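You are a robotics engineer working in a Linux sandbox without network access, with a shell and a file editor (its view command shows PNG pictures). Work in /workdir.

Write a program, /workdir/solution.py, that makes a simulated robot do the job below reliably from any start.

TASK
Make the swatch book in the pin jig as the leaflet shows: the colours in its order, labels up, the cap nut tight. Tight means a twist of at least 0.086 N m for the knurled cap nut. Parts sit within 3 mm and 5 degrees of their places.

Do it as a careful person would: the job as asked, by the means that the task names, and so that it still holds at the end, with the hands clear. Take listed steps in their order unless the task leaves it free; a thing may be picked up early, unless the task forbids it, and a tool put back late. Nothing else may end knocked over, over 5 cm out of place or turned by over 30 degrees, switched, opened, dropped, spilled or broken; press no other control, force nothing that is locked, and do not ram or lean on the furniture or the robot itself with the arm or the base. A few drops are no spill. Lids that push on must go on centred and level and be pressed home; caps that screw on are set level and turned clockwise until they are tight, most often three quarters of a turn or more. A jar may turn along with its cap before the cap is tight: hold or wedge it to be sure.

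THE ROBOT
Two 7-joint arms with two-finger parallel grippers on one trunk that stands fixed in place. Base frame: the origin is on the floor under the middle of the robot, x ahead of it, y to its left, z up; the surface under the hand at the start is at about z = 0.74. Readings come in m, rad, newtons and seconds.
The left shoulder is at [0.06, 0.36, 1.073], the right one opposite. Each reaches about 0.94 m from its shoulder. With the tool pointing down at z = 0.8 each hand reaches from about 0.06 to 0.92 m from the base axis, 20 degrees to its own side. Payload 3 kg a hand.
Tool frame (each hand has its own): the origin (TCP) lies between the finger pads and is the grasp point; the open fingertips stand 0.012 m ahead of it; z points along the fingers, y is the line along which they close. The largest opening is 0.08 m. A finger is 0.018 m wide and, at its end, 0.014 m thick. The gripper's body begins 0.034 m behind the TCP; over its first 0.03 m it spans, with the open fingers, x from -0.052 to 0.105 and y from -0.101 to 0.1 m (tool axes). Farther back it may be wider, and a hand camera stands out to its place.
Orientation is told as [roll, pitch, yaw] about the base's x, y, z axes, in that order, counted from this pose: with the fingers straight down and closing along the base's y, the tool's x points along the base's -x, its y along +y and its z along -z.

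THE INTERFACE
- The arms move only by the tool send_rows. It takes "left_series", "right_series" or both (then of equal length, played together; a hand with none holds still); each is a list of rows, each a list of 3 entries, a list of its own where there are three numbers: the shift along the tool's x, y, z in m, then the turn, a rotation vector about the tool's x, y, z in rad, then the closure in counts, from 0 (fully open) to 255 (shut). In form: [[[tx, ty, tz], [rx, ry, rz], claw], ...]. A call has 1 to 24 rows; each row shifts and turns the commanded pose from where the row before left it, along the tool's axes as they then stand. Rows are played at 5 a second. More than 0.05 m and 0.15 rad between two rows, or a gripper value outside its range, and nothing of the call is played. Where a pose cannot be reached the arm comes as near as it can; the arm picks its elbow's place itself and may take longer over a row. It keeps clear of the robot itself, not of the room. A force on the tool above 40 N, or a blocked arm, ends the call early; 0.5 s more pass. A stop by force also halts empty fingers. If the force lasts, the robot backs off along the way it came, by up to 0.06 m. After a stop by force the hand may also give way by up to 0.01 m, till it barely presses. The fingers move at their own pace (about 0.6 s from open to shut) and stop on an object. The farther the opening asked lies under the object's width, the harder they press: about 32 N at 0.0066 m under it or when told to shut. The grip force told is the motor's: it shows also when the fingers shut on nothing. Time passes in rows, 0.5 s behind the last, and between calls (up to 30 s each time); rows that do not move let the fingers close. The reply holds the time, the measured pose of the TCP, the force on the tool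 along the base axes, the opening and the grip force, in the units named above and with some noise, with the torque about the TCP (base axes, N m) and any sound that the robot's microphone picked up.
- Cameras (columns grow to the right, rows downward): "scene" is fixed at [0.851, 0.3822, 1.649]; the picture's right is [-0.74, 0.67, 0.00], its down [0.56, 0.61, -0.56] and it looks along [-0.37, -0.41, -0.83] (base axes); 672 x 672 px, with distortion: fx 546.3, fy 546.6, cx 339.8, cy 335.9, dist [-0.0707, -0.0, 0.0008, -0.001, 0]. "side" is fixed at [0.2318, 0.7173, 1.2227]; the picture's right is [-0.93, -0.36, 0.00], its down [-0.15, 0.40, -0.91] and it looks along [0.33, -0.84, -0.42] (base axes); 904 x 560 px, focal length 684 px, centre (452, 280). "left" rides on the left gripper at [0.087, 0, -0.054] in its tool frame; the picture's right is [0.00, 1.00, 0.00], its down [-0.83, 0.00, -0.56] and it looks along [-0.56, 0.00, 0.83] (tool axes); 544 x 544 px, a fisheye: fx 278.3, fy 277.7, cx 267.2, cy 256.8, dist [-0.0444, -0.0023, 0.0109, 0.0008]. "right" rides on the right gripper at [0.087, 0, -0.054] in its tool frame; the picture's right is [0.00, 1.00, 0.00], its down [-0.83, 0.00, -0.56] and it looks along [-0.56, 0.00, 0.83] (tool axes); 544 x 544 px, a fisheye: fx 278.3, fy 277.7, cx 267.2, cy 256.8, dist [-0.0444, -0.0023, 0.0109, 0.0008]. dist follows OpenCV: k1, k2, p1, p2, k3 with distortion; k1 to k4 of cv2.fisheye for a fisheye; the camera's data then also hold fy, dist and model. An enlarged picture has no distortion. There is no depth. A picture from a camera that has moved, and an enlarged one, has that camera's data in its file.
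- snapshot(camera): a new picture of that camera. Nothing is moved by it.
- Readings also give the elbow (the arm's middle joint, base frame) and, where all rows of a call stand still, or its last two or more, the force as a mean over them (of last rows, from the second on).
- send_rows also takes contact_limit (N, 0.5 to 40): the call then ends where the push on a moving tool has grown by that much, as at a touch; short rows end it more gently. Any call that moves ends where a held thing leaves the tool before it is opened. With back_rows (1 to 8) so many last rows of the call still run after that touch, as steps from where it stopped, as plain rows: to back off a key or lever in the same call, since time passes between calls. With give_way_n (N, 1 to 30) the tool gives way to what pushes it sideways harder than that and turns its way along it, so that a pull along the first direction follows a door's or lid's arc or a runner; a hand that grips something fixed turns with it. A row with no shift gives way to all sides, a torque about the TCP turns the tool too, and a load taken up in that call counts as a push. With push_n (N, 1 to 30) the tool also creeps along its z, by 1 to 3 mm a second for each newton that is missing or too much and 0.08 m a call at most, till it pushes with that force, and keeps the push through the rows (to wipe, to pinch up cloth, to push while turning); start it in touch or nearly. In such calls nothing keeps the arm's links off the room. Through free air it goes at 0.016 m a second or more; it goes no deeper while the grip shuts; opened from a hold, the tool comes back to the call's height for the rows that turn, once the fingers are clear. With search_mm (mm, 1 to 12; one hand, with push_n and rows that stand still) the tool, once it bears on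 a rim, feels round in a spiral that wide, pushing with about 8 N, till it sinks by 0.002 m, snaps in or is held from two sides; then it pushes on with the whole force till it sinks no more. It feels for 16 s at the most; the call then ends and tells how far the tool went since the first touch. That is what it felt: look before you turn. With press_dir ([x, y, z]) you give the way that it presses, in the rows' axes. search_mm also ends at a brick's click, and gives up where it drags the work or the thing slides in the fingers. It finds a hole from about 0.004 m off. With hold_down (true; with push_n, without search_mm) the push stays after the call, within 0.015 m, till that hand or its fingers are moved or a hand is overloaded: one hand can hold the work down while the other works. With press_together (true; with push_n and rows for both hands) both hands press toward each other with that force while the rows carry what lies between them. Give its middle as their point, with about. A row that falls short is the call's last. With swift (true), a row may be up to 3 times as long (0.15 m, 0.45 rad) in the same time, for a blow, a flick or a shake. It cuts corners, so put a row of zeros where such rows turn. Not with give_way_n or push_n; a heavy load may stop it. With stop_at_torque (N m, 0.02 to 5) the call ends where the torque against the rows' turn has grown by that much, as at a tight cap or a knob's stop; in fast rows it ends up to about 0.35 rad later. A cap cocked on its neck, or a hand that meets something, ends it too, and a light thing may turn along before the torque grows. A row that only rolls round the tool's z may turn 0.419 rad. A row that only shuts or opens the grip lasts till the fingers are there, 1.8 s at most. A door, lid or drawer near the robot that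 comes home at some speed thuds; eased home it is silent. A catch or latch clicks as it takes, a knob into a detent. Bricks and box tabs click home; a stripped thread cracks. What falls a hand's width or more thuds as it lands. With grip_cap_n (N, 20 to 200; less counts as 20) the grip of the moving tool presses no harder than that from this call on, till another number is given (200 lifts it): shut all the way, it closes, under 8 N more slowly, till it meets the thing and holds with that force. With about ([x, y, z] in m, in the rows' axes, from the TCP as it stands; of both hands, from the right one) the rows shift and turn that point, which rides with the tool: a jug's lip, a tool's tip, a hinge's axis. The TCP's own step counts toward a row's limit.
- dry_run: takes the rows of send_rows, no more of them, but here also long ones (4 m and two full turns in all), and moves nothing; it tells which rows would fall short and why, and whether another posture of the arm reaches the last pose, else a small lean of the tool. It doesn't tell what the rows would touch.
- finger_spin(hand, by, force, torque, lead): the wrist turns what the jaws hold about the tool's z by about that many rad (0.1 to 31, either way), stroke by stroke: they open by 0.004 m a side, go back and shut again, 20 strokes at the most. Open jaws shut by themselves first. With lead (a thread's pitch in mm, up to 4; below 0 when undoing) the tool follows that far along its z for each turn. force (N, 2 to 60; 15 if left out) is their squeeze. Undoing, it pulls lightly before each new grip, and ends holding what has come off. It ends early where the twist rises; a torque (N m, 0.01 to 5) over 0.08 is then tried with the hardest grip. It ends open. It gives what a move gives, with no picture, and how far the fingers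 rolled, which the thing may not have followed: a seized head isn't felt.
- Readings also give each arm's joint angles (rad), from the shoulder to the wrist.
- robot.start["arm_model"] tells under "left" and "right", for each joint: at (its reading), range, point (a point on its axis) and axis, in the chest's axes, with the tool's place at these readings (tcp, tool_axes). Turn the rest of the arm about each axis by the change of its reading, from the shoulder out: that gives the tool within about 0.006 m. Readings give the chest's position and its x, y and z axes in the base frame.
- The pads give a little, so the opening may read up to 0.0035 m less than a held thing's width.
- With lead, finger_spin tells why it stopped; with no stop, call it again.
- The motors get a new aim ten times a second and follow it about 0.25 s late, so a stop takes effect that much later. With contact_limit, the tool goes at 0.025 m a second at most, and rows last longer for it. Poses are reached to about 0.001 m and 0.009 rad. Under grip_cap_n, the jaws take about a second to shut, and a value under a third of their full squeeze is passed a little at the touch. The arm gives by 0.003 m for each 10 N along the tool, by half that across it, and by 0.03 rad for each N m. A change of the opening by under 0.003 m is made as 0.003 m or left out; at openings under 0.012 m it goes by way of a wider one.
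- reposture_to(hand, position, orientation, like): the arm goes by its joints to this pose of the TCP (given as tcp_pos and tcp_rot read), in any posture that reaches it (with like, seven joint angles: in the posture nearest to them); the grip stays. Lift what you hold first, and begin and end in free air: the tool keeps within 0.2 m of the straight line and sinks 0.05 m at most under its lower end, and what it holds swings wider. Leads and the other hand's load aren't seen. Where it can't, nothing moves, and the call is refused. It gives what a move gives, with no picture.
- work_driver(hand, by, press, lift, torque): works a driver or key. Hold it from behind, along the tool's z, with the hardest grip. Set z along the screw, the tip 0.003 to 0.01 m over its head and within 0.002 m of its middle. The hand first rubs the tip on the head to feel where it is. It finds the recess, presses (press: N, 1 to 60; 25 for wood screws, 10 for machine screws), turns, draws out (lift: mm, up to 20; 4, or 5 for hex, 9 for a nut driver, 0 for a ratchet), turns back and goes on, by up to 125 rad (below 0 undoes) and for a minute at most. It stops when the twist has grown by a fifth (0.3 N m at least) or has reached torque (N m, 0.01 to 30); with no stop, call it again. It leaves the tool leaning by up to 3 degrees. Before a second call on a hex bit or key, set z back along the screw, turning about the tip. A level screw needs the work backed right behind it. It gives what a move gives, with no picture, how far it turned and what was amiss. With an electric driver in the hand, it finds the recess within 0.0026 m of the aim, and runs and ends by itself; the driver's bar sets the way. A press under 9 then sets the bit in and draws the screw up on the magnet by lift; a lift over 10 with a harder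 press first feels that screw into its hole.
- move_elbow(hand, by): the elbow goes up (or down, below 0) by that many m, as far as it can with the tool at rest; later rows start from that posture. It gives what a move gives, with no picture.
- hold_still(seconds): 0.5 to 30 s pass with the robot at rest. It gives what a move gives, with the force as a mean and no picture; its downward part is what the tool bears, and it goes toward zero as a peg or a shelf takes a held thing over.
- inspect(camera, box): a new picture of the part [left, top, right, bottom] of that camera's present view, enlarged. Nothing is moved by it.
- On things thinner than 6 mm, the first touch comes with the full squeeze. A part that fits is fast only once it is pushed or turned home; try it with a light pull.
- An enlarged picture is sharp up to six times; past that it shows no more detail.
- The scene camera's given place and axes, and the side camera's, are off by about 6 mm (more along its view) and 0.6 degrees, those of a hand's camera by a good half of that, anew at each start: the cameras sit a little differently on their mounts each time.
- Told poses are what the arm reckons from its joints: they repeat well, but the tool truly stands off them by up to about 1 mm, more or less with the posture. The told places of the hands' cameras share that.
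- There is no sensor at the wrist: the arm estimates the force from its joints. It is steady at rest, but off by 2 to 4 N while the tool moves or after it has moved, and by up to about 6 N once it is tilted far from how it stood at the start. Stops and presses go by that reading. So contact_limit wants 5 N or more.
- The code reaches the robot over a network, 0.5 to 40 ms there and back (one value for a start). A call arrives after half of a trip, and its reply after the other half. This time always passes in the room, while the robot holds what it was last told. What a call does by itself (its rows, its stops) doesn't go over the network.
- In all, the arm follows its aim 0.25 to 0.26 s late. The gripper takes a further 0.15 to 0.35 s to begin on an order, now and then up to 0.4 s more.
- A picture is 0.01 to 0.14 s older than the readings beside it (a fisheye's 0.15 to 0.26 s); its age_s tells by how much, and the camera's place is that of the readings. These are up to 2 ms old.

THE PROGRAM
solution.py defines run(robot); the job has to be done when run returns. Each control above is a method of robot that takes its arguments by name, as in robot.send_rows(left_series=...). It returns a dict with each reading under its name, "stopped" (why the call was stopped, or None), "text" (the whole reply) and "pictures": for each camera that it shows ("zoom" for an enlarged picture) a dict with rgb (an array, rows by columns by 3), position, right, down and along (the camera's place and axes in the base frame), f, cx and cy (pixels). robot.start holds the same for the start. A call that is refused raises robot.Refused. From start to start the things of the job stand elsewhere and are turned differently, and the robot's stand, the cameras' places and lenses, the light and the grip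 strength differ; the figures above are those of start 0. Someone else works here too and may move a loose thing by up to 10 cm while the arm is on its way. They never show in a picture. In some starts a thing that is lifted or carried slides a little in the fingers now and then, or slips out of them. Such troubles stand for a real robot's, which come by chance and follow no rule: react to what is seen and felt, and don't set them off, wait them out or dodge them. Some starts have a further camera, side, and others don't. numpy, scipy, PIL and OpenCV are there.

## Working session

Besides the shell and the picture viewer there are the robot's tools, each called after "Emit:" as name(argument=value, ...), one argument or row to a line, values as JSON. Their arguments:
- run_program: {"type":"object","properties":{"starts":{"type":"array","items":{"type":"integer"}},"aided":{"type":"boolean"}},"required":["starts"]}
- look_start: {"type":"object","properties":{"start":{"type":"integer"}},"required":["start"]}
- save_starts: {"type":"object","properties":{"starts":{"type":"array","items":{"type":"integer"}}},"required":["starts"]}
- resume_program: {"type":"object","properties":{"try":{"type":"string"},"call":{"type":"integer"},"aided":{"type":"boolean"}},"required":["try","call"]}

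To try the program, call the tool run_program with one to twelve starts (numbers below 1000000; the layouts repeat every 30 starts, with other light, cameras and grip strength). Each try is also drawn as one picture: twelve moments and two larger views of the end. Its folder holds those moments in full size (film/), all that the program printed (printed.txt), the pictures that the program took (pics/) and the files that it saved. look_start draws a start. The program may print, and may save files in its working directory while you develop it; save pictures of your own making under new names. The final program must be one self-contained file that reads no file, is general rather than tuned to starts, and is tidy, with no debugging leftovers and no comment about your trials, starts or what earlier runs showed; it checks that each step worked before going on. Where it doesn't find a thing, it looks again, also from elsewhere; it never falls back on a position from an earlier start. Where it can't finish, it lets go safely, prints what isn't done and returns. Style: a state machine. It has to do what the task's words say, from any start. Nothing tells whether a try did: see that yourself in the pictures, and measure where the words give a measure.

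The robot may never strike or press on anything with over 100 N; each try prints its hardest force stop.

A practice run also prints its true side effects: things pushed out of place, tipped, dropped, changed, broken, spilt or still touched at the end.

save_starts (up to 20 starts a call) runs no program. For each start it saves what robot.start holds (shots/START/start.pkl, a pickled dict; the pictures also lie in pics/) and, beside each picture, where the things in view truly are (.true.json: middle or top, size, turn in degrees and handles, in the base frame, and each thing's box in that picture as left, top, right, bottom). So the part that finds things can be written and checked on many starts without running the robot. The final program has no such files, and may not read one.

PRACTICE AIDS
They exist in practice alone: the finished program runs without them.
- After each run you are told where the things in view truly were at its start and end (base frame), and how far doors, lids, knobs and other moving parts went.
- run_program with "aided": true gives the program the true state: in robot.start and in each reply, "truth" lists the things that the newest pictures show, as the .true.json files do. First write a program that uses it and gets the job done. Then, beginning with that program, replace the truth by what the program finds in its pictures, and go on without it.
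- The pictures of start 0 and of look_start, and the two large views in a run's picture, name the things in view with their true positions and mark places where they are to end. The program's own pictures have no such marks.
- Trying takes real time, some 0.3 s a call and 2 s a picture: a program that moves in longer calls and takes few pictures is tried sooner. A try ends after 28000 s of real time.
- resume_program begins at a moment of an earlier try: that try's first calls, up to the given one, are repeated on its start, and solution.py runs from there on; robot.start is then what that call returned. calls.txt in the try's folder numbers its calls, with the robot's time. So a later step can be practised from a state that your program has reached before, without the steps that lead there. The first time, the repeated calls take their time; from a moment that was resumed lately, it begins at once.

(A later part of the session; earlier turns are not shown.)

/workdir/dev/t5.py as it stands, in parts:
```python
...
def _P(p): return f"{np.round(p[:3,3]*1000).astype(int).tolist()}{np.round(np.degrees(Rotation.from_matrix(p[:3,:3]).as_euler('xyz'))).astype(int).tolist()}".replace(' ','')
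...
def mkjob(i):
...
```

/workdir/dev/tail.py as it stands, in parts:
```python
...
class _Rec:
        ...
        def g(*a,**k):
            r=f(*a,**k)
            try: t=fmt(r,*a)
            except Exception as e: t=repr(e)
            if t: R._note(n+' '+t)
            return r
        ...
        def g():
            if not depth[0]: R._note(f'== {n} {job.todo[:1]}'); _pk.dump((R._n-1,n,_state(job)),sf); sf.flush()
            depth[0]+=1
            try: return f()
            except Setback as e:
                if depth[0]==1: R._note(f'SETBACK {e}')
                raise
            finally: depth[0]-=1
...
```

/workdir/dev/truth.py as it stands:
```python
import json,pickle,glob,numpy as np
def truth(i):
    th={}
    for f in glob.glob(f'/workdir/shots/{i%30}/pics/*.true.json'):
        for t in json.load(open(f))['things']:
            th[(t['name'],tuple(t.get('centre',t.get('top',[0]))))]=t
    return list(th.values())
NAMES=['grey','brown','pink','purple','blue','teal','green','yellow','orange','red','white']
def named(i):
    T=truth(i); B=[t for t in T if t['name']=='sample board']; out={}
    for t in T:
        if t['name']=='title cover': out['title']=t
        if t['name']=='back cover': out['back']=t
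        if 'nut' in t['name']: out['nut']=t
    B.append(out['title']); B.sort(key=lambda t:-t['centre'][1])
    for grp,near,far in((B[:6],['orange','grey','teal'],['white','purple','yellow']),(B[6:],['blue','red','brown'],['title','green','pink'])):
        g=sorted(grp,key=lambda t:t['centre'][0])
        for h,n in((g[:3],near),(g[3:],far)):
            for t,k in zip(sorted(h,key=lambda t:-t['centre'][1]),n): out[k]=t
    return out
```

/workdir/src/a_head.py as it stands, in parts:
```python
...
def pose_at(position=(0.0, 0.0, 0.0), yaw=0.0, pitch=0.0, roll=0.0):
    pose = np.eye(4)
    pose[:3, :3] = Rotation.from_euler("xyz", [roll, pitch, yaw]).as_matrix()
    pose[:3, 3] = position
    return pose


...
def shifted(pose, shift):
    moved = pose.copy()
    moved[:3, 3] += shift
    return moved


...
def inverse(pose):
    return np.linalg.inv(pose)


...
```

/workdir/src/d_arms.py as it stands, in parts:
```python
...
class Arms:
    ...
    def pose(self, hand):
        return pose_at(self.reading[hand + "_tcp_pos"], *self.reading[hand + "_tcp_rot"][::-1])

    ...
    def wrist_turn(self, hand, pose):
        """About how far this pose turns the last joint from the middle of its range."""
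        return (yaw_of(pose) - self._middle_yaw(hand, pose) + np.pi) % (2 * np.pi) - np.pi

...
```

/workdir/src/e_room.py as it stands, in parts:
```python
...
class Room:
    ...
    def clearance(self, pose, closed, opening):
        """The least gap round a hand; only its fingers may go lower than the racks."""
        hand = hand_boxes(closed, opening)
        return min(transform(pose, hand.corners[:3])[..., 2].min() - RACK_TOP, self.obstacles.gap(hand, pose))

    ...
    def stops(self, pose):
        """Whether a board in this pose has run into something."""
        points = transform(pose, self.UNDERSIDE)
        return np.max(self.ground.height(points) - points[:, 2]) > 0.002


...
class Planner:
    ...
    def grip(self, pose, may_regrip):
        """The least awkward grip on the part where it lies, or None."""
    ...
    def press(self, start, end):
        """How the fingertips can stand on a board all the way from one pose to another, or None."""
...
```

```bash
cd /workdir && cat src/c_find.py src/d_arms.py
```

```text
# ---------------------------------------------------------------- finding things

def find_jig(view):
    """The jig's plate in a wide view; its post's end is taken to be the one away from the robot."""
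    guesses = match_rectangles(view, PLATE, lambda seen: likeness(seen, PLATE_BLUE),
                               BENCH_Z + PLATE_THICKNESS, view.hand_pose[:2, 3], 0.5, 3, 0.003)
    fits = [fit_outline(view, PLATE, guess, PLATE_BLUE, (0.02, 0.02, 0.003, 0.005, 0.005, 0.1), (8, 5, 3))
            for guess in guesses]
    return max((fit for fit in fits if fit.support > 0.6), key=lambda fit: fit.support, default=None)


def calibrate(views, jig):
    """The camera's true place in the hand and the jig's pose, from several views of its plate."""
    fits = [fit_outline(view, PLATE, jig, PLATE_BLUE, (0.02, 0.02, 0.01, 0.01, 0.01, 0.05), (30, 20, 10, 5, 3))
            for view in views]
    if min(fit.support for fit in fits) < 0.55:
        return None
    traces = [trace_edges(view, PLATE, fit.pose, fit.colour, 3) for view, fit in zip(views, fits)]

    def misses(x):
        return np.concatenate([edges.misses(jig @ nudge(x[6:]), edges.view.pose @ nudge(x[:6]))
                               for edges in traces])

    spreads = (0.004, 0.004, 0.008, 0.006, 0.006, 0.006, 0.03, 0.03, 0.0001, 0.0001, 0.0001, 0.1)
    x = minimise(misses, minimise(misses, np.zeros(12), spreads, 5.0), spreads, 1.0)
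    if np.median(np.abs(misses(x))) > 1.0:
        return None
    return inverse(views[0].hand_pose) @ views[0].pose @ nudge(x[:6]), jig @ nudge(x[6:])


def find_leaflet(view, jig):
    """The sheet that leans behind the jig; its x points up the page, its y to the page's left."""
    lean = pose_at(pitch=-LEAFLET_SLOPE) @ pose_at((LEAFLET_HEIGHT / 2, 0.0, 0.0))
    paper = (likeness(view.colour, PAPER) * view.open).astype(np.float32)
    inside = LEAFLET.within[::2]
    outside = (2 * LEAFLET.points - LEAFLET.within)[::2]
    feet = grid(jig[0, 3] + np.arange(0.1, 0.3, 0.006), jig[1, 3] + np.arange(-0.15, 0.15, 0.008), BENCH_Z)
    feet = feet.reshape(-1, 1, 3)
    guesses = []
    for yaw in np.radians(np.arange(-18, 19, 3)):
        turned = pose_at(yaw=yaw) @ lean
        score = np.mean(look_up(paper, view.project(feet + transform(turned, inside)))
                        - look_up(paper, view.project(feet + transform(turned, outside))), axis=1)
        guesses.append((score.max(), shifted(turned, feet[score.argmax(), 0])))
    guess = max(guesses, key=lambda scored: scored[0])[1]
    fit = fit_outline(view, LEAFLET, guess, PAPER, (0.01, 0.02, 0.01, 0.05, 0.03, 0.03), (8, 5, 3))
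    return fit if fit.support > 0.6 else None


def read_order(view, leaflet):
    """The swatches in the order of the leaflet's steps, which stand six to a row from the third on."""
    colours = []
    for step in range(2, 2 + len(SWATCHES)):
        row, column = divmod(step, 6)
        x, y = LEAFLET_HEIGHT * (0.272 - 0.29 * row), LEAFLET_WIDTH * (0.388 - 0.1595 * column)
        patch = grid(x + np.linspace(-0.002, 0.002, 3), y + np.linspace(-0.005, 0.005, 7))
        colours.append(view.median(transform(leaflet.pose, patch)))
    if any(colour is None for colour in colours):
        return None
    printed = np.array(colours) - leaflet.colour + SWATCHES["white"]
    gaps = np.stack([colour_gap(printed, colour, 0.3) for colour in SWATCHES.values()], axis=1)
    steps, swatches = linear_sum_assignment(gaps)
    return [list(SWATCHES)[index] for index in swatches] if gaps[steps, swatches].max() < 4.0 else None


def circle(radius, centre=(0.0, 0.0, 0.0), count=16):
    angles = np.arange(count) * 2 * np.pi / count
    return centre + radius * np.stack([np.cos(angles), np.sin(angles), np.zeros(count)], axis=1)


def brassiness(seen):
    """From 0 to 1: brass is much yellower than the bench, in light as in shade."""
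    yellow = np.clip((seen[..., 2] - WOOD[2] - 0.12) / 0.2, 0.0, 1.0)
    return yellow * (np.abs(seen[..., 1] - BRASS[1]) < 0.2)


def post_evidence(view, pose):
    """How much of a brass post stands where this pose of the back cover puts it."""
    axis = np.linspace((HOLE_X, 0.0, 0.008), (HOLE_X, 0.0, POST_HEIGHT), 12)
    colours, seen = view.sample(transform(pose, axis[:, None] + circle(0.002, count=6)))
    return float(np.mean(np.max(brassiness(colours) * seen, axis=1)))


def hole_evidence(view, pose, colour):
    """How clearly a spot unlike the board, ringed by the board's colour, lies at the hole's place."""
    centres = grid(HOLE_X + np.linspace(-0.002, 0.002, 5), np.linspace(-0.001, 0.001, 3)).reshape(-1, 1, 3)
    spot, seen = view.sample(transform(pose, circle(0.001, centres)))
    ring, _ = view.sample(transform(pose, circle(0.0075, centres)))
    rim = np.median(ring, axis=1, keepdims=True)
    contrast = np.linalg.norm(spot - rim, axis=2).mean(axis=1)
    unrest = np.linalg.norm(ring - rim, axis=2).max(axis=1)
    return float(np.max((contrast - unrest) * likeness(rim[:, 0], colour) * seen.all(axis=1)))


def label_contrast(view, pose):
    """How much brighter the label's corner is than the board at both sides of it, or None."""
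    across = np.linspace(-0.018, -0.008, 11)
    label, seen = view.sample(transform(pose, grid(np.linspace(-0.055, -0.044, 12), across)))
    beside = [view.median(transform(pose, grid([x], across))) for x in (-0.0595, -0.039)]
    if not seen.all() or any(colour is None for colour in beside):
        return None
    return np.percentile(label[..., 0], 70) - np.mean(beside, axis=0)[0]


def name_of(view, fit):
    """Which board this is; white in shade looks grey, but its label does not stand out."""
    around, seen = view.sample(transform(fit.pose, BOARD.points + 0.016 * BOARD.normals))
    wood = around[seen & (colour_gap(around, WOOD, 1.0) < 1.5), 0]
    colour = fit.colour - (np.percentile(wood, 75) if len(wood) > 10 else 0.0, 0.0, 0.0)
    fit.rel = colour#DEV
    name = min([*SWATCHES, TITLE], key=lambda name: colour_gap(colour, COLOURS[name]))
    contrast = label_contrast(view, fit.pose)
    if name in ("grey", "white") and contrast is not None:
        return "grey" if contrast > 0.27 else "white"
    return name


def fit_board(view, guess, colour):
    """The name and fit of a loose board, with x toward its hole or post; None if neither shows."""
    fit = fit_outline(view, BOARD, guess, colour, (0.01, 0.01, 0.008, 0.08, 0.08, 0.1), (10, 6, 4, 3))
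    if fit.support < 0.4:
        return None, fit
    poses = (fit.pose, fit.pose @ pose_at(yaw=np.pi))
    face, seen = view.sample(transform(fit.pose, grid(np.linspace(-0.03, 0.03, 13), np.linspace(-0.015, 0.015, 7))))
    plain_black = colour_gap(fit.colour, BLACK) < 2.5 and np.mean(seen & (colour_gap(face, fit.colour) > 2.5)) < 0.2
    posts = [post_evidence(view, pose) * plain_black for pose in poses]
    holes = [hole_evidence(view, pose, fit.colour) for pose in poses]
    fit.evidence = np.round(posts + holes, 2)#DEV
    if max(posts) > 0.4 and max(holes) < 0.25:
        fit.pose = poses[int(np.argmax(posts))]
        return BACK, fit
    fit.pose = poses[int(np.argmax(holes))]
    return (name_of(view, fit) if max(holes) > 0.08 else None), fit


def board_guesses(view, colour, centre, extent, fallen):
    """Poses at which a board of this colour may lie: level on a rack, or anyhow if it has fallen."""
    heights = (RACK_HEIGHT, 0.0, 0.033, 0.052) if fallen else (RACK_HEIGHT,)
    level = [guess for height in heights
             for guess in match_rectangles(view, BOARD, lambda seen: likeness(seen, colour),
                                           BENCH_Z + height + BOARD_THICKNESS, centre, extent, 3 if fallen else 6)]
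    changes = [pose_at((along, 0.0, 0.0)) for along in (0.0, -0.014, 0.014)]
    if fallen:
        changes += [pose_at(pitch=pitch, roll=roll) for pitch, roll in ((0.35, 0), (-0.35, 0), (0, 0.5), (0, -0.5))]
    return [guess @ change for change in changes for guess in level]


def find_boards(view, names, centre, extent, fallen=False):
    """The best fit for each of the named parts that shows round this place."""
    found = {}
    for wanted in names:
        for guess in board_guesses(view, COLOURS[wanted], centre, extent, fallen):
            name, fit = fit_board(view, guess, COLOURS[wanted])
            if name in names and (name not in found or fit.support > found[name].support):
                found[name] = fit
            if wanted in found and found[wanted].support > 0.9:
                break
    return found


def fit_held_board(view, expected, colour):
    """The board between the fingers, which may have slid or tipped; None if it does not show."""
    best = None
    for slide, tip in itertools.product((0.0, -0.008, 0.008), (0.0, -0.15, 0.15, -0.3, 0.3)):
        pivot = view.hand_pose @ pose_at((slide, 0.0, 0.0), pitch=tip)
        fit = fit_outline(view, BOARD, pivot @ expected, colour, (0.002, 0.002, 0.004, 0.03, 0.1, 0.05),
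                          (24, 14, 8, 4, 3), pivot)
        if best is None or fit.support > best.support + 0.03:
            best = fit
        if best.support > 0.85:
            break
    return best if best.support > 0.55 else None


def held_nut_edges(view, held):
    """Where the nut between the fingers begins and ends, measured across the line of sight."""
    centre, across = transform(view.hand_pose @ held, (0.0, 0.0, NUT_HEIGHT / 2)), view.hand_pose[:3, 1]
    up = np.cross(centre - view.pose[:3, 3], across)
    offsets = np.arange(0.0, 0.015, 0.0002)
    edges = []
    for way in (-up, up):
        line = centre + np.outer(offsets, way / np.linalg.norm(way))
        band = line[:, None] + np.outer(np.linspace(-0.003, 0.003, 13), across)
        colours = log_colour(look_up(view.rgb, view.project(band)).mean(axis=1)) - view.balance
        edges.append(offsets[np.argmax(colours[:, 2] < 0.7 * np.median(colours[:35, 2]))])
    return np.array(edges)


def find_nuts(view, centre, extent, z):
    """Places round the centre where a lone brass spot of the nut's size shows, the clearest first."""
    offsets = np.arange(-extent, extent, 0.001)
    points = grid(centre[0] + offsets, centre[1] + offsets, z)
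    colours, seen = view.sample(points)
    brass = (brassiness(colours) * seen).astype(np.float32)
    radius = 0.001 * np.hypot(*np.mgrid[-20:21, -20:21])
    disc, ring = radius <= NUT_RADIUS, (radius > NUT_RADIUS + 0.005) & (radius <= 0.02)
    score = cv2.filter2D(brass, -1, disc / disc.sum() - 3.0 * ring / ring.sum())
    places = []
    while len(places) < 6 and score.max() > 0.35:
        peak = points[np.unravel_index(np.argmax(score), score.shape)]
        near = np.linalg.norm(points - peak, axis=2) < NUT_RADIUS + 0.006
        spot = near & (brass > 0.4)
        # Printed yellow is greener than brass.
        if colours[spot, 1].mean() > BRASS[1] / 2:
            places.append(points[spot].mean(axis=0))
        score[near] = 0.0
    return places


def bench_limits(view, jig, side, boards):
    """How far beside the jig (side 1: left, -1: right) other things stand, and the bench ends."""
    outward = np.arange(0.1, 0.6, 0.002)
    along = jig[0, 3] + np.arange(-0.19, 0.09, 0.002)
    colours, seen = view.sample(grid(along, jig[1, 3] + side * outward, BENCH_Z))
    gap = colour_gap(colours, WOOD, 1.0)
    end = max(outward[np.mean(seen & (gap < 1.5), axis=0) > 0.2], default=outward[-1])
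    taken = max((np.max(side * (transform(fit.pose, BOARD.points)[:, 1] - jig[1, 3])) for fit in boards),
                default=0.0)
    foreign = np.uint8(seen & (gap > 2.5) & (colours[..., 0] > -0.5) & (brassiness(colours) < 0.3))
    foreign = cv2.morphologyEx(foreign, cv2.MORPH_OPEN, np.ones((4, 4))).any(axis=0)
    standing = min(outward[foreign & (outward > taken + 0.04) & (outward < end - 0.04)], default=np.inf)
    # A thing that stands up shows a little farther out than it is.
    return standing - 0.02, end

# ---------------------------------------------------------------- arms

class Setback(Exception):
    """A step did not work out, but may be tried again."""


class Arms:
    """Moves the hands.  A hand's pose is the identity with the fingers down, closing along y."""

    TO_TOOL = np.array([-1.0, 1.0, -1.0])
    FULL_OPENING = 0.08

    def __init__(self, robot):
        self.robot = robot
        self.reading = robot.start
        self.model = robot.start["arm_model"]
        self.chest = np.array(robot.start["chest position"])
        self.aim = {hand: self.pose(hand) for hand in HANDS}
        self.jaws = {hand: self.FULL_OPENING for hand in HANDS}
        self.mount = {hand: inverse(self.pose(hand)) @ camera_pose(robot.start["pictures"][hand])
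                      for hand in HANDS}
        self.balance = {hand: None for hand in HANDS}

    def pose(self, hand):
        return pose_at(self.reading[hand + "_tcp_pos"], *self.reading[hand + "_tcp_rot"][::-1])

    def opening(self, hand):
        return self.reading[hand + "_gripper_width"]

    def holds(self, hand, width):
        return (width - 0.0035 < self.opening(hand) < width + 0.002
                and self.reading[hand + "_grip_force"] > 3.0)

    def view(self, hand):
        picture = self.robot.snapshot(camera=hand)["pictures"][hand]
        return View(picture, self.pose(hand), self.opening(hand), self.mount[hand], self.balance[hand])

    def shoulder(self, hand):
        return self.chest + self.model[hand]["point"][0]

    def reach_to_spare(self, hand, pose):
        """How much farther from the shoulder the wrist could go than this pose needs."""
        arm = transform(pose, (0.0, 0.0, 0.207)) - self.shoulder(hand)
        along = arm @ pose[:3, 2]
        return 0.712 - np.hypot(along, np.sqrt(arm @ arm - along ** 2) - 0.088)

    def wrist_turn(self, hand, pose):
        """About how far this pose turns the last joint from the middle of its range."""
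        return (yaw_of(pose) - self._middle_yaw(hand, pose) + np.pi) % (2 * np.pi) - np.pi

    def _middle_yaw(self, hand, pose):
        arm = pose[:3, 3] - self.shoulder(hand)
        model = self.model[hand]
        return np.arctan2(arm[1], arm[0]) + np.sign(model["axis"][-1][2]) * np.mean(model["range"][-1])

    def _between(self, hand, start, end, stride):
        """Poses from start to end, turning the way round that the wrist allows."""
        yaws = [self._middle_yaw(hand, pose) + self.wrist_turn(hand, pose) for pose in (start, end)]
        leans = [pose_at(yaw=-yaw) @ pose for yaw, pose in zip(yaws, (start, end))]
        lean = turn_between(*leans)
        turn = abs(yaws[1] - yaws[0]) + np.linalg.norm(lean)
        count = int(np.ceil(max(distance(start, end) / stride, turn / 0.14) - 1e-6))
        for share in np.linspace(0.0, 1.0, count + 1)[1:]:
            pose = (pose_at(yaw=yaws[0] + share * (yaws[1] - yaws[0])) @ leans[0]
                    @ nudge([0, 0, 0, *(share * lean)]))
            pose[:3, 3] = start[:3, 3] + share * (end[:3, 3] - start[:3, 3])
            yield pose

    def _row(self, hand, start, end):
        shift = transform(inverse(start), end[:3, 3])
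        closure = round(255 * (1.0 - self.jaws[hand] / self.FULL_OPENING))
        return [(shift * self.TO_TOOL).tolist(), (turn_between(start, end) * self.TO_TOOL).tolist(), closure]

    def move(self, hand, *goals, stride=0.035, rest=2, **options):
        """Goes through the goals and rests there; tells whether the hand arrived."""
        poses = [self.aim[hand]]
        for goal in goals:
            poses += self._between(hand, poses[-1], goal, stride)
        poses += [poses[-1]] * rest
        for first in range(0, len(poses) - 1, 24):
            part = poses[first:first + 25]
            rows = [self._row(hand, start, end) for start, end in zip(part, part[1:])]
            self.reading = self.robot.send_rows(**{hand + "_series": rows}, **options)
            if not self._follow(hand, part[-1]):
                return False
        return True

    def _follow(self, hand, goal):
        """Keeps track of the commanded pose, which the rows count from."""
        pose = self.pose(hand)
        turn = turn_between(goal, pose)
        arrived = (not self.reading["stopped"] and distance(goal, pose) < 0.004
                   and np.linalg.norm(turn) < 0.04)
        drift = np.r_[transform(inverse(goal), pose[:3, 3]), turn]
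        self.aim[hand] = goal @ nudge(0.25 * drift) if arrived else pose
        return arrived

    def go(self, hand, *goals, **options):
        if self.move(hand, *goals, **options):
            return
        if "left the tool" in (self.reading["stopped"] or ""):
            raise Setback("it slipped out of the fingers")
        nearly = not self.reading["stopped"] and distance(self.pose(hand), goals[-1]) < 0.015
        if not (nearly and self.move(hand, goals[-1])):
            raise Setback(f"the {hand} hand did not get to where it was sent")

    def settle(self, hand, goal, tolerance=0.00035):
        """Works the hand toward the goal, for the joints stop a little short or beyond."""
        for _ in range(6):
            pose = self.pose(hand)
            miss = goal[:3, 3] - pose[:3, 3]
            if np.linalg.norm(miss[:2]) < tolerance:
                return
            self.move(hand, shifted(self.aim[hand], 0.6 * miss), rest=1)

    def set_jaws(self, hand, opening, **options):
        self.jaws[hand] = opening
        self.move(hand, rest=3, **options)

    def spin(self, hand, by, torque, pitch):
        """Turns what is between the fingers clockwise; tells whether the twist rose to the torque."""
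        self.reading = self.robot.finger_spin(hand=hand, by=by, force=15, torque=torque, lead=1000 * pitch)
        self.aim[hand], self.jaws[hand] = self.pose(hand), self.opening(hand)
        why = self.reading["stopped"] or ""
        if "nothing" in why:
            raise Setback("the fingers lost it")
        return "twist" in why
```

```bash
cd /workdir && cat build.py dev/p_drop.py dev/t5.py dev/ev.py fs.sh dev/vw.py; ls dev; nproc
```

```text
"""build.py [final] | [run_folder call [state]] [+patch.py]"""
import sys,glob,pickle,base64
a=[x for x in sys.argv[1:] if not x.startswith('+')]; patch=[x[1:] for x in sys.argv[1:] if x.startswith('+')]
s=''.join(open(f).read() for f in sorted(glob.glob('src/*.py')))
if a==['final']: s=''.join(l for l in s.splitlines(True) if '#DEV' not in l)
else:
    t=open('dev/tail.py').read()
    if a:
        f=open(glob.glob(f'runs/{a[0]}*')[0]+'/states.pkl','rb')
        while True:
            n,name,st=pickle.load(f)
            if n==int(a[1]): break
        t=t.replace('_RESUME=None','_RESUME='+repr(base64.b64encode(pickle.dumps((a[2] if len(a)>2 else name,st)))))
    s+=t+''.join(open(p).read() for p in patch)
open('solution.py','w').write(s); compile(s,'s','exec')

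def _patch(job,R):
    import zlib
    rng=np.random.default_rng(zlib.crc32(R.start['pictures']['left']['rgb'].tobytes())); done=set(); carry=job.carry
    def c():
        if job.part in done: return carry()
        done.add(job.part); a=job.arms; h=job.hand
        goal=raised(job.holding(raised(job.seat,job.thread_left),job.held,h),.012) if job.part==NUT else job.over_plate(TALL_PIN_HEIGHT+.012)
        P=[a.aim[h]]
        for g in job.route(h,goal): P+=a._between(h,P[-1],g,.03)
        k=int(rng.integers(max(2,len(P)-9),len(P)+1)); P=(P+[P[-1]])[:k+1]
        rows=[a._row(h,x,y) for x,y in zip(P,P[1:])]
        for r in rows[-3:]: r[2]=round(255*(1-(job.width+.004)/.08))
        if len(rows)>24: R.send_rows(**{h+'_series':rows[:-24]})
        a.reading=R.send_rows(**{h+'_series':rows[-24:]}); a.aim[h]=a.pose(h); a.jaws[h]=job.width+.004
        R.hold_still(seconds=1)
        R._note('DROP '+job.part+' at '+_P(inverse(job.jig)@a.pose(h)))
        raise Setback('dropped')
    job.carry=c
from c import *
import c
def _P(p): return f"{np.round(p[:3,3]*1000).astype(int).tolist()}{np.round(np.degrees(Rotation.from_matrix(p[:3,:3]).as_euler('xyz'))).astype(int).tolist()}".replace(' ','')
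c._P=_P
def mkjob(i):
    class R: start=pickle.load(open(f'shots/{i}/start.pkl','rb')); _note=staticmethod(lambda t:0)
    j=Job(R); J=pose_at((*jig_true(i),.748)); j.jigs=dict.fromkeys(HANDS,J)
    j.tall['l']=(pose_at((*J[:2,3],.74),np.pi/2),(.393,2),(-1,1),(0,1)); j.tall['r']=(pose_at((*J[:2,3],.74),-np.pi/2),(.448,2),(-1,1),(.22,1))
    F=[f for f in(find_leaflet(sv(i,h),J) for h in HANDS) if f]
    if F: f=max(F,key=lambda f:f.support); j.tall['leaflet']=block(f.pose, LEAFLET_HEIGHT + 0.06, LEAFLET_WIDTH + 0.01, top=0.002)
    for n in j.todo[:-1]:
        j.sighted[n]=Fit(tpose(i,n),1,None)
        if n!=BACK: j.rack_places[n]=tpose(i,n)
    return j
def tpose(i,n):
    t=named(i)[{NUT:'nut'}.get(n,n.split()[0])]
    return pose_at([*t['centre'][:2],{BACK:.7588,NUT:.74}.get(n,.7564)],0 if n==NUT else np.radians(t['yaw']+90))
def fromrun(run,idx):
    st=[x for x in states('runs/'+run) if x[0]<=idx][-1][2]
    class R: start=pickle.load(open(f'shots/0/start.pkl','rb')); _note=staticmethod(print)
    j=Job(R); j.__dict__.update(st[0]); j.arms.__dict__.update(st[1]); j.sighted={n:Fit(d['pose'],d['support'],d['colour']) for n,d in st[3].items()}
    return j
if __name__=='__main__':
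  for i in range(30):
    j=mkjob(i); s='' if 'leaflet' in j.tall else 'NOLEAF '; t=time.time()
    while j.todo:
        j.sighted[j.part]=Fit(tpose(i,j.part),1,None); j.make_plan(); g=j.plan; n=j.part[:3]
        if g is None: s+=f'{n}:NONE '
        else:
            e=Rotation.from_matrix(g.pose[:3,:3]).as_euler('xyz',degrees=True).round().astype(int)
            if g.drag is not None: s+=f"{n}>{g.drag[0]*1000:.0f},{g.drag[1]*1000:.0f}"+(f"p{e[1]}y{e[2]} " if (e[1],e[2])!=(0,90) else ' ')
            elif g.cost>1: s+=f"{n}:{g.hand[0]}x{g.pose[0,3]*1000:.0f}p{e[1]}y{e[2]}c{g.cost:.1f} "
        j.sighted.pop(j.todo.pop(0)); j.layers+=1
    print(i,s,f'{time.time()-t:.0f}s')
"""events in runs: moved things, slides, setbacks"""
import sys,re,glob,numpy as np
sys.path[:0]=['dev']
from truth import named
for d in sorted(glob.glob('runs/'+sys.argv[1]+'*'),key=lambda d:int(d.split('start')[1])):
    s=int(d.split('start')[1]); N=named(s%30); out=[]; seen=set(); part=None; last=0
    for l in open(d+'/trace.txt'):
        if l[0].isdigit(): last=int(l.split()[0])
        m=re.match(r"  # == (\w+) \['(\w+)",l)
        if m: st,part=m.groups()
        m=re.match(r"  # find_boards (\w+)[a-z ]* (\[.*?\]) rpy(\[.*?\]) s=(\S+)",l)
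        if m:
            p=np.array(eval(m[2])); r=eval(m[3])
            if m[1] not in seen:
                seen.add(m[1]); e=p[:2]-1000*np.array(N[m[1]]['centre'][:2])
                if np.hypot(*e)>6: out.append(f"{last}:MOVED {m[1]} {e.round()}")
            if max(abs(r[0]),abs(r[1]))>2.5 or float(m[4])<.7: out.append(f"{last}:odd {m[1]} z{p[2]} {r} s{m[4]}")
        m=re.match(r"  # fit_held_board (\[.*?\]) rpy(\[.*?\]) s=(\S+)",l)
        if m and part!='back' and st=='align':
            p=eval(m[1]); r=eval(m[2])
            if min(abs(p[0]-x) for x in(-19,0,19))>3 or abs(r[1])>9 or max(abs(r[0]),abs(r[2]))>3 or float(m[3])<.7: out.append(f"{last}:held {part} {p} {r} s{m[3]}")
        if 'SETBACK' in l: out.append(f"{last}:SB {part}/{st}:"+l[11:50].strip())
        if 'left the tool' in l: out.append(f"{last}:SLIP "+re.search(r'p=(\[.*?\])',l)[1])
        if 'sound' in l or 'heard' in l: out.append(f"{last}:"+l[l.index('!!'):][:80].strip())
    print(s,' | '.join(out).replace(', ',','))
# fs.sh run lines [which]
f=$(ls -d runs/$1)/trace.txt; n=$(grep -n SETBACK $f | sed -n ${3:-1}p | cut -d: -f1); echo "--- $1"; sed -n "$((n-$2)),${n}p" $f | sed 's/ t=[0-9.]*//; s/, /,/g' | cut -c1-${4:-250}
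"""vw.py run:idx ... : last snapshot at or before idx"""
from c import *
T=[]
for a in sys.argv[1:]:
    run,i=a.split(':'); run=os.path.basename(glob.glob('runs/'+run.replace('_','_start'))[0])
    idx=[sh[0] for sh in shots('runs/'+run)]; i=[k for k in idx if k<=int(i)][-1]
    v,st=getview(run,i); im=bright(v.picture['rgb'][...,::-1])[:400,40:504].copy()
    cv2.putText(im,f'{a} {i}',(5,15),0,.5,(255,255,255),1); T.append(cv2.resize(im,None,fx=.8,fy=.8,interpolation=cv2.INTER_AREA))
n=min(3,len(T)); T+=[T[0]*0]*(-len(T)%n)
cv2.imwrite('v/a.png',np.vstack([np.hstack(T[k:k+n]) for k in range(0,len(T),n)]))
base0.py
base1.py
c.py
col.py
e1.py
e2.py
e3.py
e4.py
e5.py
e6.py
ed.py
ev.py
jigs.json
lg.py
p1.py
p_drop.py
p_t.py
t1.py
t2.py
t3.py
t4.py
t5.py
t6.py
t7.py
t8.py
t9.py
tail.py
tri.py
tri2.py
truth.py
vw.py
2
```

```bash
cd /workdir && ls src_bak1; grep -n "slide" src_bak1/*.py | head -20; sed -n '/def plan_slide/,/def approach/p' src_bak1/f_job.py; sed -n '/def slide/,/def pick/p' src_bak1/f_job.py; cat dev/tail.py
```

```text
a_head.py
b_view.py
c_find.py
d_arms.py
e_room.py
f_job.py
src_bak1/c_find.py:164:    for slide, tip in itertools.product((0.0, -0.008, 0.008), (0.0, -0.15, 0.15, -0.3, 0.3)):
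src_bak1/c_find.py:165:        pivot = view.hand_pose @ pose_at((slide, 0.0, 0.0), pitch=tip)
src_bak1/f_job.py:307:            return self.slide
src_bak1/f_job.py:316:    def slide(self):
    def slide(self):
        """Draws a board that the hand has no room to grip toward the jig, with the fingertips on it."""
        pose = levelled(self.sighted[self.part].pose)
        hand = "left" if pose[1, 3] > self.jig[1, 3] else "right"
        side = SIDE[hand]
        steps = [-side * way * pose[:3, 1] for way in np.arange(0.0, 0.12, 0.008)]
        step = next((step for step in steps if self.plan_grip(shifted(pose, step))), None)
        if step is None or self.part in (BACK, NUT):
            raise Setback("there is no room to grip it")
        step = step - side * 0.016 * pose[:3, 1]
        self.arms.jaws[hand] = 0.05
        touch = pose_at((0.0, -0.008 * side, 0.012 + 0.003), np.pi / 2 * side)
        self.travel(hand, raised(pose @ touch, LOOK_HEIGHT))
        if not self.sight(self.arms.view(hand), [self.part], pose[:2, 3], 0.18):
            return self.search
        fit = self.sighted[self.part]
        if distance(pose, fit.pose) < 0.01:
            self.arms.go(hand, levelled(fit.pose) @ touch, stride=0.015, rest=0)
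            self.arms.move(hand, rest=6, push_n=7)
            self.arms.move(hand, shifted(self.arms.aim[hand], step), stride=0.005, push_n=7)
            self.rise(0.03)
            fit.pose = shifted(fit.pose, step)
        return self.approach

    def pick(self):


# ---- development only
import pickle as _pk, time as _tm
np.set_printoptions(precision=3,suppress=True,linewidth=200)
def _P(p): return f"{np.round(p[:3,3]*1000,1).tolist()} rpy{np.round(np.degrees(Rotation.from_matrix(p[:3,:3]).as_euler('xyz')),1).tolist()}"
class _Rec:
    def __init__(s,robot):
        s._r=robot; s.start=robot.start; s.Refused=robot.Refused; s._f=open('log.pkl','wb'); s._n=0; s._t=open('trace.txt','w')
        s._put('start',{},robot.start)
    def _note(s,t): s._t.write('  # '+t+'\n'); s._t.flush()
    def _put(s,name,kw,o):
        o=dict(o); o['pictures']={c:{k:(cv2.imencode('.png',v)[1] if k=='rgb' else v) for k,v in p.items()} for c,p in (o.get('pictures') or {}).items()}
        _pk.dump((name,kw,o),s._f); s._f.flush()
        ex=[l for l in o['text'].split('\n') if not l.startswith(('t:','left_','right_','chest','taken')) and 'joints allow' not in l]
        h=kw.get('hand') or kw.get('camera') or ('left' if 'left_series' in kw else 'right')
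        line=f"{s._n} {name[:4]} {h[0]} { {k:v for k,v in kw.items() if 'series' not in k and k not in('camera','hand')} or ''}"
        if 't' in o and h in HANDS: line+=f" t={o['t']} p={np.round(np.array(o[h+'_tcp_pos'])*1000,1).tolist()} r={o[h+'_tcp_rot']} w={o[h+'_gripper_width']} g={o[h+'_grip_force']} F={o[h+'_ft_force']} q={np.round(o[h+'_joint angles'],1).tolist()}".replace(', ',',')
        s._t.write(line+(f' !! {ex}' if ex else '')+'\n'); s._t.flush(); s._n+=1
    def __getattr__(s,name):
        def f(**kw):
            o=getattr(s._r,name)(**kw); s._put(name,kw,o); return o
        return f
def _spy(R):
    G=globals()
    def wrap(n,fmt):
        f=G[n]
        def g(*a,**k):
            r=f(*a,**k)
            try: t=fmt(r,*a)
            except Exception as e: t=repr(e)
            if t: R._note(n+' '+t)
            return r
        G[n]=g
    F=lambda f:f"{_P(f.pose)} s={f.support:.2f} c={f.colour}"
    wrap('find_boards',lambda r,v,names,*a:' '.join(f"{n} {F(f)} rel={getattr(f,'rel',[0])[0]:.2f} ev={getattr(f,'evidence','')}" for n,f in r.items()) if len(names)==1 else str({n:round(f.support,2) for n,f in r.items()}))
    wrap('fit_held_board',lambda r,v,*a:'None' if r is None else f"{_P(inverse(v.hand_pose)@r.pose)} s={r.support:.2f}")
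    import sys
    wrap('fit_outline',lambda r,v,o,g,*a:f"jig d={_P(inverse(g)@r.pose)} s={r.support:.2f}" if sys._getframe(2).f_code.co_name=='look_at_jig' else '')
    wrap('held_nut_edges',lambda r,*a:str(r*1000))
    wrap('bench_limits',lambda r,*a:str(np.array(r)))
    wrap('find_nuts',lambda r,*a:str(np.round(np.array(r)*1000,1).tolist()))
    wrap('calibrate',lambda r,*a:'None' if r is None else _P(r[0])+' '+_P(r[1]))
def _state(job):
    return {k:v for k,v in job.__dict__.items() if k not in('robot','arms','sighted','plan') and not callable(v)},{k:v for k,v in job.arms.__dict__.items() if k not in('robot','reading')},job.plan and job.plan.__dict__,{n:f.__dict__ for n,f in job.sighted.items()}
_RESUME=None
def run(robot):
    R=_Rec(robot); _spy(R)
    if _RESUME:
        import base64
        name,(j,a,b,sg)=_pk.loads(base64.b64decode(_RESUME))
        job=Job.__new__(Job); job.__dict__.update(j); job.robot=R; job.arms=Arms.__new__(Arms); job.arms.__dict__.update(a); job.arms.robot=R; job.arms.reading=robot.start
        if 'left_tcp_pos' not in robot.start: job.arms.reading=R.hold_still(seconds=.5)
        job.sighted={}; job.plan=b and Plan(**b)
        for n,d in sg.items(): job.sighted[n]=Fit.__new__(Fit); job.sighted[n].__dict__.update(d)
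    else: job=Job(R); name='locate_jig'
    sf=open('states.pkl','wb'); depth=[0]
    def wrap(n):
        f=getattr(job,n)
        def g():
            if not depth[0]: R._note(f'== {n} {job.todo[:1]}'); _pk.dump((R._n-1,n,_state(job)),sf); sf.flush()
            depth[0]+=1
            try: return f()
            except Setback as e:
                if depth[0]==1: R._note(f'SETBACK {e}')
                raise
            finally: depth[0]-=1
        setattr(job,n,g)
    import inspect as _i
    for n,f in list(Job.__dict__.items()):
        if _i.isfunction(f) and f.__code__.co_argcount==1 and n!='run': wrap(n)
    if '_patch' in globals(): _patch(job,R)
    if _RESUME: job.locate_jig=getattr(job,name)
    job.run()
```

View /workdir/start0/pics/000_scene.png

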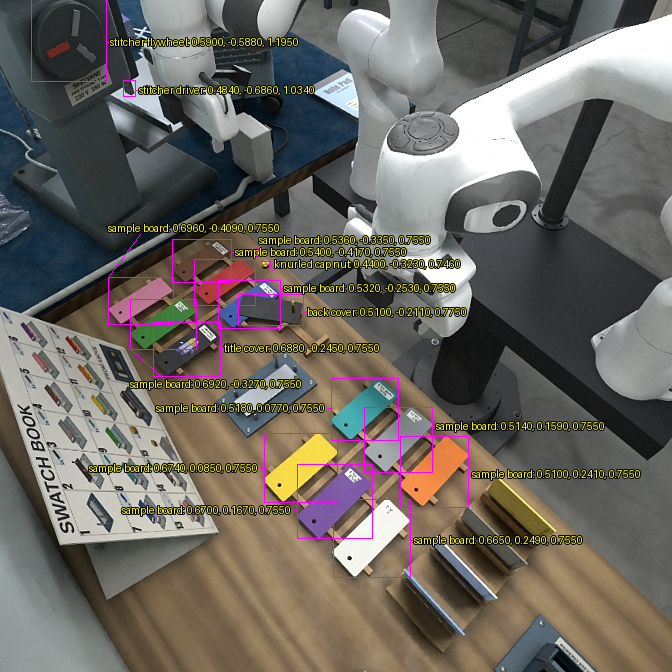

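View /workdir/start0/pics/000_side.png

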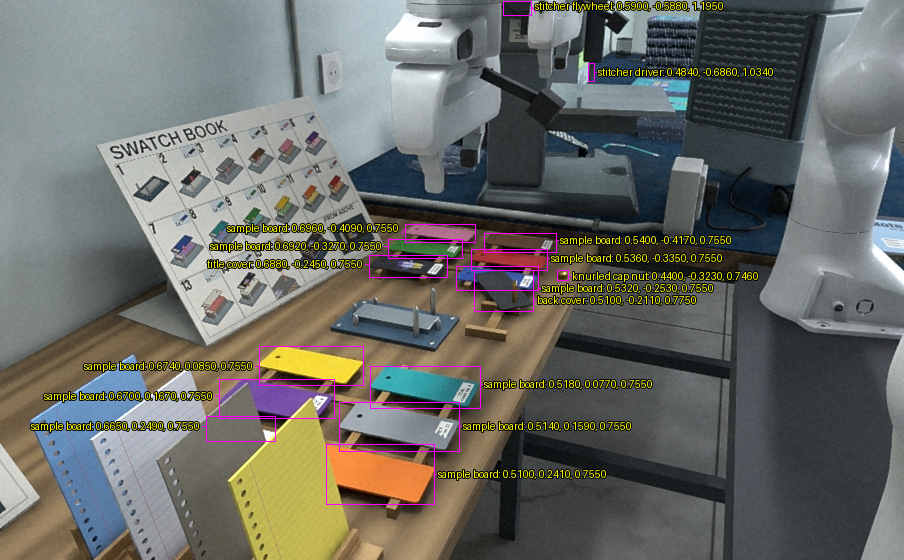

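```bash
cd /workdir && cat dev/c.py dev/tri.py; grep -h bench_limits runs/018*/trace.txt runs/019*/trace.txt | tr '\n' ' '
```

```text
import sys,os,glob; sys.path[:0]=['dev','.']
exec(''.join(open(f).read() for f in sorted(glob.glob('src/*.py'))))
from truth import *; from mont import *; from lg import *; import time
np.set_printoptions(precision=3,suppress=True,linewidth=170)
def hp(rd,h): return pose_at(rd[h+'_tcp_pos'],*rd[h+'_tcp_rot'][::-1])
NOM=pose_at((-.087,0,.054)); NOM[:3,:3]=Rotation.from_rotvec([1.882,1.880,.58]).as_matrix()
def mkview(s,mount=NOM,bal=None):
    i,h,p,rd=s; return View(p,hp(rd,h),rd[h+'_gripper_width'],mount,bal)
def sv(i,h):
    d=pickle.load(open(f'shots/{i}/start.pkl','rb'))
    return View(d['pictures'][h],hp(d,h),.08,NOM)
def draw(v,items,im=None):
    if im is None:
        im=v.picture['rgb'][...,::-1].copy(); im[v.open<1]//=2
    for o,p in items:
        for u in o.silhouette(v,p)[1][::2]: cv2.circle(im,tuple(np.int32(np.round(u))),0,(0,255,0),-1)
        if o is BOARD: cv2.circle(im,tuple(np.int32(np.round(v.project(transform(p,(HOLE_X,0,0)))))),5,(0,0,255),1)
    return im
def jig_true(i):
    return np.array(json.load(open('dev/jigs.json'))[i%30])
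def states(folder):
    out=[]; f=open(folder+'/states.pkl','rb')
    while True:
        try: out.append(pickle.load(f))
        except EOFError: return out
_C={}
def getview(run,i):
    folder='runs/'+run
    if run not in _C: _C.clear(); _C[run]=({s[0]:s for s in shots(folder)},states(folder))
    S,ST=_C[run]; s=S[i]; a=ST[-1][2][1]; st=[x for x in ST if x[0]<i][-1]
    return mkview(s,a['mount'][s[1]],a['balance'][s[1]]),st
def bright(im): return np.clip(im*(110/np.median(im[100:300,150:400])),0,255).astype(np.uint8)
import sys; sys.path.insert(0,'dev')
from base0 import *
from scipy.optimize import least_squares
np.set_printoptions(precision=4,suppress=True)
D='runs/004_start0/'
def L(n): 
    p=pickle.load(open(D+n+'.pkl','rb'))['pictures']; return list(p.values())[0]
obs={'za0':((0,0),dict(p0=(37,240),p1=(502,239),b0=(177,366),b1=(362,366),e0=(269,331),t0=(86,490),t1=(453,488),s0=(83,291),s1=(455,291))),
'zb0':((544,0),dict(b2=(710,331),b3=(921,330),p2=(588,367),p3=(1046,365),u0=(640,317),u1=(991,316),e1=(815,388))),
'za1':((1088,0),dict(p0=(1164,55),p1=(1546,56),b0=(1279,168),b1=(1431,169),e0=(1355,109),t0=(1204,193),t1=(1506,193),s0=(1202,105),s1=(1508,104))),
'zb1':((1632,0),dict(b2=(1799,380),b3=(2001,379),p2=(1684,452),p3=(2117,451),u0=(1733,338),u1=(2066,337),e1=(1900,429))),
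'za2':((0,544),dict(p1=(251,598),p0=(243,971),b1=(337,776),b0=(321,927),e0=(284,868))),
'zb2':((544,544),dict(b3=(900,755),b2=(801,912),p3=(1070,621),p2=(819,985),u1=(888,710),e1=(896,874),u0=(733,968))),
'za4':((1088,544),dict(b0=(1237,859),b1=(1475,859),e0=(1357,861))),
'zb4':((1632,544),dict(b2=(1820,828),b3=(1983,826),p2=(1727,826),p3=(2081,824),t0=(1664,765),t1=(2139,762),u0=(1769,838),u1=(2038,836),e1=(1903,872)))}
pics={n:L(n) for n in obs}
names=sorted({k for o in obs.values() for k in o[1]})
def corr(p,x):
    q=dict(p); R=np.array([p['right'],p['down'],p['along']]).T
    q['position']=p['position']+R@x[:3]; R=R@Rot.from_rotvec(x[3:6]).as_matrix()
    q['right'],q['down'],q['along']=R.T; return q
def res(x):
    P=dict(zip(names,x[6:].reshape(-1,3))); r=[]
    for n,(o,d) in obs.items():
        q=corr(pics[n],x)
        for k,u in d.items(): r+=list(project(q,P[k])-(np.array(u)-o))
    return np.r_[r,x[:3]/.003,x[3:6]/.005]
s=least_squares(res,np.r_[np.zeros(6),np.tile([.62,-.07,.76],len(names))])
print(s.x[:6],np.std(s.fun))
P=s.x[6:].reshape(-1,3); c=P[[names.index(k) for k in('p0','p1','p2','p3')]].mean(0); print(c)
for n,p in zip(names,P): print(n,np.round((p-c)*1000,1))

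for i in range(0,30,3):
    d=pickle.load(open(f'shots/{i}/start.pkl','rb'))
    for h in ('left','right'):
        p=d['pictures'][h]; R=rotm(d[h+'_tcp_rot']); print(i,h,R.T@(p['position']-d[h+'_tcp_pos']),R.T@p['along'],p['f'],p['cx'],p['cy'],p.get('model'),p['rgb'].shape)
  # bench_limits [0.398 0.574]   # bench_limits [  inf 0.448]   # bench_limits [0.402 0.566]   # bench_limits [  inf 0.448]   # bench_limits [0.398 0.574]   # bench_limits [ inf 0.45]   # bench_limits [0.396 0.574]   # bench_limits [  inf 0.448]   # bench_limits [0.398 0.574]   # bench_limits [ inf 0.45]   # bench_limits [0.398 0.576]   # bench_limits [  inf 0.448]   # bench_limits [0.402 0.57 ]   # bench_limits [ inf 0.45]   # bench_limits [0.394 0.572]   # bench_limits [ inf 0.45]   # bench_limits [0.398 0.576]   # bench_limits [  inf 0.448]   # bench_limits [0.398 0.574]   # bench_limits [  inf 0.448]   # bench_limits [0.4   0.576]   # bench_limits [  inf 0.448]   # bench_limits [0.4   0.572]   # bench_limits [  inf 0.448]   # bench_limits [0.4   0.574]   # bench_limits [ inf 0.45]   # bench_limits [0.396 0.574]   # bench_limits [  inf 0.448] 
```

```bash
cd /workdir && python - <<'E'
import sys; sys.path.insert(0,'dev'); from ed import sub
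sub('e','''                    best = min(best or plan, plan, key=lambda plan: plan.cost)
        return best
''','''                    best = min(best or plan, plan, key=lambda plan: plan.cost)
            if best and best.cost < 4.5:
                break
        return best
''')
sub('e','''(0.0, -0.008, 0.008)):
            poses''','''(0.0, -0.008, 0.008, -0.015, 0.015)):
            poses''')
sub('e','cost = 3.0 * abs(lean) + 20.0 * abs(y)','cost = 8.0 * abs(lean) + 20.0 * abs(y)')
E
sed -i 's/(f"p{e\[1\]}y{e\[2\]} " if (e\[1\],e\[2\])!=(0,90) else . .)/(f"p{e[1]}y{e[2]}" if (e[1],e[2])!=(0,90) else "")+f"o{g.pose[1,3]*1000:.0f}c{g.cost:.1f} "/' dev/t5.py; time python dev/t5.py
```

```text
0 ora>2,-32o8c3.9 whi>2,-56o-0c2.0  4s
1 ora>-1,-24p0y-90o-15c1.3  1s
2 ora>2,-40p17y-90o-13c3.8 whi>1,-40o15c2.9  4s
3 ora>1,-40p17y-90o-13c3.8 whi>0,-40p17y-90o-13c3.9  5s
4 ora>-0,-24o0c1.2 whi>-1,-24o0c1.0  1s
5 ora>4,-24p0y-90o-15c1.2 whi>7,-48p17y-90o-20c4.3  3s
6 ora>-6,-64o-15c2.6 whi>-5,-48o0c1.7  2s
7 blu:rx-19p-8y0c1.2 ora>2,-64p29y-90o-18c6.2 whi>1,-64p-11y90o-3c3.9  13s
8 ora>3,-56p29y-90o-10c5.8 whi>2,-64o-8c2.5  10s
9 ora>-2,-48p17y-90o-20c4.2 whi>-2,-40o0c1.5 cap:rx-0p-17y90c1.1  4s
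10 ora>-2,-24o0c1.0  1s
11  0s
12 ora>2,-48p17y-90o-20c4.2 whi>0,-48p17y-90o-20c4.2  5s
13 ora>5,-40p17y-90o-13c3.9 whi>5,-56o-8c2.2 cap:rx-4p26y-165c1.8  3s
14 ora>47,-54o-15c3.3 whi>-5,-56o-8c2.2 cap:rx0p17y-90c1.1  4s
15 ora>-5,-56p-11y90o-3c3.8 whi>-6,-48o0c1.7  3s
16 yel:lx-19p-13y0c1.6  0s
17 ora>-3,-40o8c1.7 whi>-3,-24o0c1.2 cap:rx-0p-17y-90c1.1  2s
18 ora>39,-51o-8c2.7 whi>-5,-32o15c2.1  5s
19 ora>58,-56p-11y90o5c4.5 whi>-1,-64o-8c2.4  13s
20 ora>2,-24o15c3.8 whi>3,-48o0c1.9  4s
21 blu:rx0p-13y0c1.1 ora>-10,-55o-15c2.3 whi>-5,-24o0c1.0  2s
22 tea:lx0p-13y0c1.2 whi>5,-32p17y-90o-5c3.8 cap:rx-0p-6y-90c1.1  3s
23 ora>0,-40o0c1.7 whi>-1,-40o0c1.5  1s
24 ora>2,-48p17y-90o-20c4.2 whi>1,-48o0c2.0  2s
25 whi>2,-32p0y-90o-15c2.7  1s
26 cap:rx-0p-17y-90c1.1  0s
27 whi:lx19p0y0c1.1  0s
28 ora>2,-56p29y-90o-10c5.8 whi>0,-56p29y-90o-10c5.8  20s
29  0s
real	2m15.846s
user	2m15.034s
sys	0m0.927s
```

```bash
cd /workdir && cat > dev/t10.py <<'E'
from t5 import *
for i in (14,19):
    j=mkjob(i)
    while j.part!='orange': j.sighted.pop(j.todo.pop(0)); j.layers+=1
    P=j.planner; pose=j.sighted['orange'].pose; print(i,_P(inverse(j.jig)@pose),_P(j.jig))
    for k in range(0,14):
        pl=shifted(pose,-k*.008*pose[:3,1]); g=P.grip(pl,False); p=P.press(pose,pl)
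        h=pl@pose_at((.019,0,.005))
        print(k,P.room.stops(pl),g and round(g.cost,1),p and (round(p.cost,1),_P(p.pose)),round(P.room.clearance(h,.052,.066),4),round(j.arms.wrist_turn('left',pl@pose_at(yaw=np.pi/2)),2))
E
python dev/t10.py
```

```text
Traceback (most recent call last):
  File "/workdir/dev/t10.py", line 5, in <module>
    P=j.planner; pose=j.sighted['orange'].pose; print(i,_P(inverse(j.jig)@pose),_P(j.jig))
                                                        ^^
NameError: name '_P' is not defined. Did you mean: 'P'?
```

```bash
cd /workdir && sed -i '1a from t5 import _P' dev/t10.py && python dev/t10.py
```

```text
14 [-86,331,8][0,0,-4] [578,-120,748][0,0,0]
0 False None (np.float64(0.6), '[0,-15,15][0,0,90]') -0.0399 2.62
1 False None (np.float64(0.6), '[0,-15,15][0,0,90]') -0.0319 2.64
2 False None (np.float64(0.6), '[0,-15,15][0,0,90]') -0.0239 2.65
3 False None (np.float64(0.6), '[0,-15,15][0,0,90]') -0.0159 2.67
4 False None (np.float64(0.6), '[0,-15,15][0,0,90]') -0.0079 2.68
5 False None (np.float64(1.9), '[0,-3,17][0,-11,90]') 0.0 2.7
6 False 0.0 (np.float64(2.0), '[0,5,17][0,-11,90]') 0.0062 2.72
7 False 0.0 (np.float64(4.3), '[0,-25,18][0,29,-90]') 0.0062 2.73
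8 False 0.0 (np.float64(4.3), '[0,-25,18][0,29,-90]') 0.0062 2.75
9 False 0.0 (np.float64(4.3), '[0,-25,18][0,29,-90]') 0.0062 2.76
10 False 0.0 (np.float64(4.3), '[0,-25,18][0,29,-90]') 0.0062 2.78
11 False 0.0 (np.float64(4.3), '[0,-25,18][0,29,-90]') 0.0062 2.79
12 False 0.0 (np.float64(4.3), '[0,-25,18][0,29,-90]') 0.0062 2.81
13 False 0.0 (np.float64(4.3), '[0,-25,18][0,29,-90]') 0.0061 2.82
19 [-97,328,8][0,0,1] [528,-70,748][0,0,0]
0 False None (np.float64(0.4), '[0,-8,15][0,0,90]') -0.0372 2.64
1 False None (np.float64(0.4), '[0,-8,15][0,0,90]') -0.0292 2.66
2 False None (np.float64(0.4), '[0,-8,15][0,0,90]') -0.0212 2.68
3 False None (np.float64(0.4), '[0,-8,15][0,0,90]') -0.0132 2.7
4 False None (np.float64(2.0), '[0,5,17][0,-11,90]') -0.0052 2.72
5 False 1.1 (np.float64(2.2), '[0,12,17][0,-11,90]') 0.0028 2.74
6 False 0.1 (np.float64(4.2), '[0,-18,18][0,29,-90]') 0.0048 2.76
7 False 0.1 (np.float64(4.2), '[0,-18,18][0,29,-90]') 0.0047 2.78
8 False 0.2 (np.float64(4.2), '[0,-18,18][0,29,-90]') 0.0046 2.79
9 False 0.3 (np.float64(4.2), '[0,-18,18][0,29,-90]') 0.0044 2.81
10 False 0.3 (np.float64(4.2), '[0,-18,18][0,29,-90]') 0.0043 2.83
11 False 0.3 (np.float64(4.2), '[0,-18,18][0,29,-90]') 0.0043 2.85
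12 False 0.3 (np.float64(4.2), '[0,-18,18][0,29,-90]') 0.0043 2.86
13 False 0.1 (np.float64(4.2), '[0,-18,18][0,29,-90]') 0.0049 2.88
```

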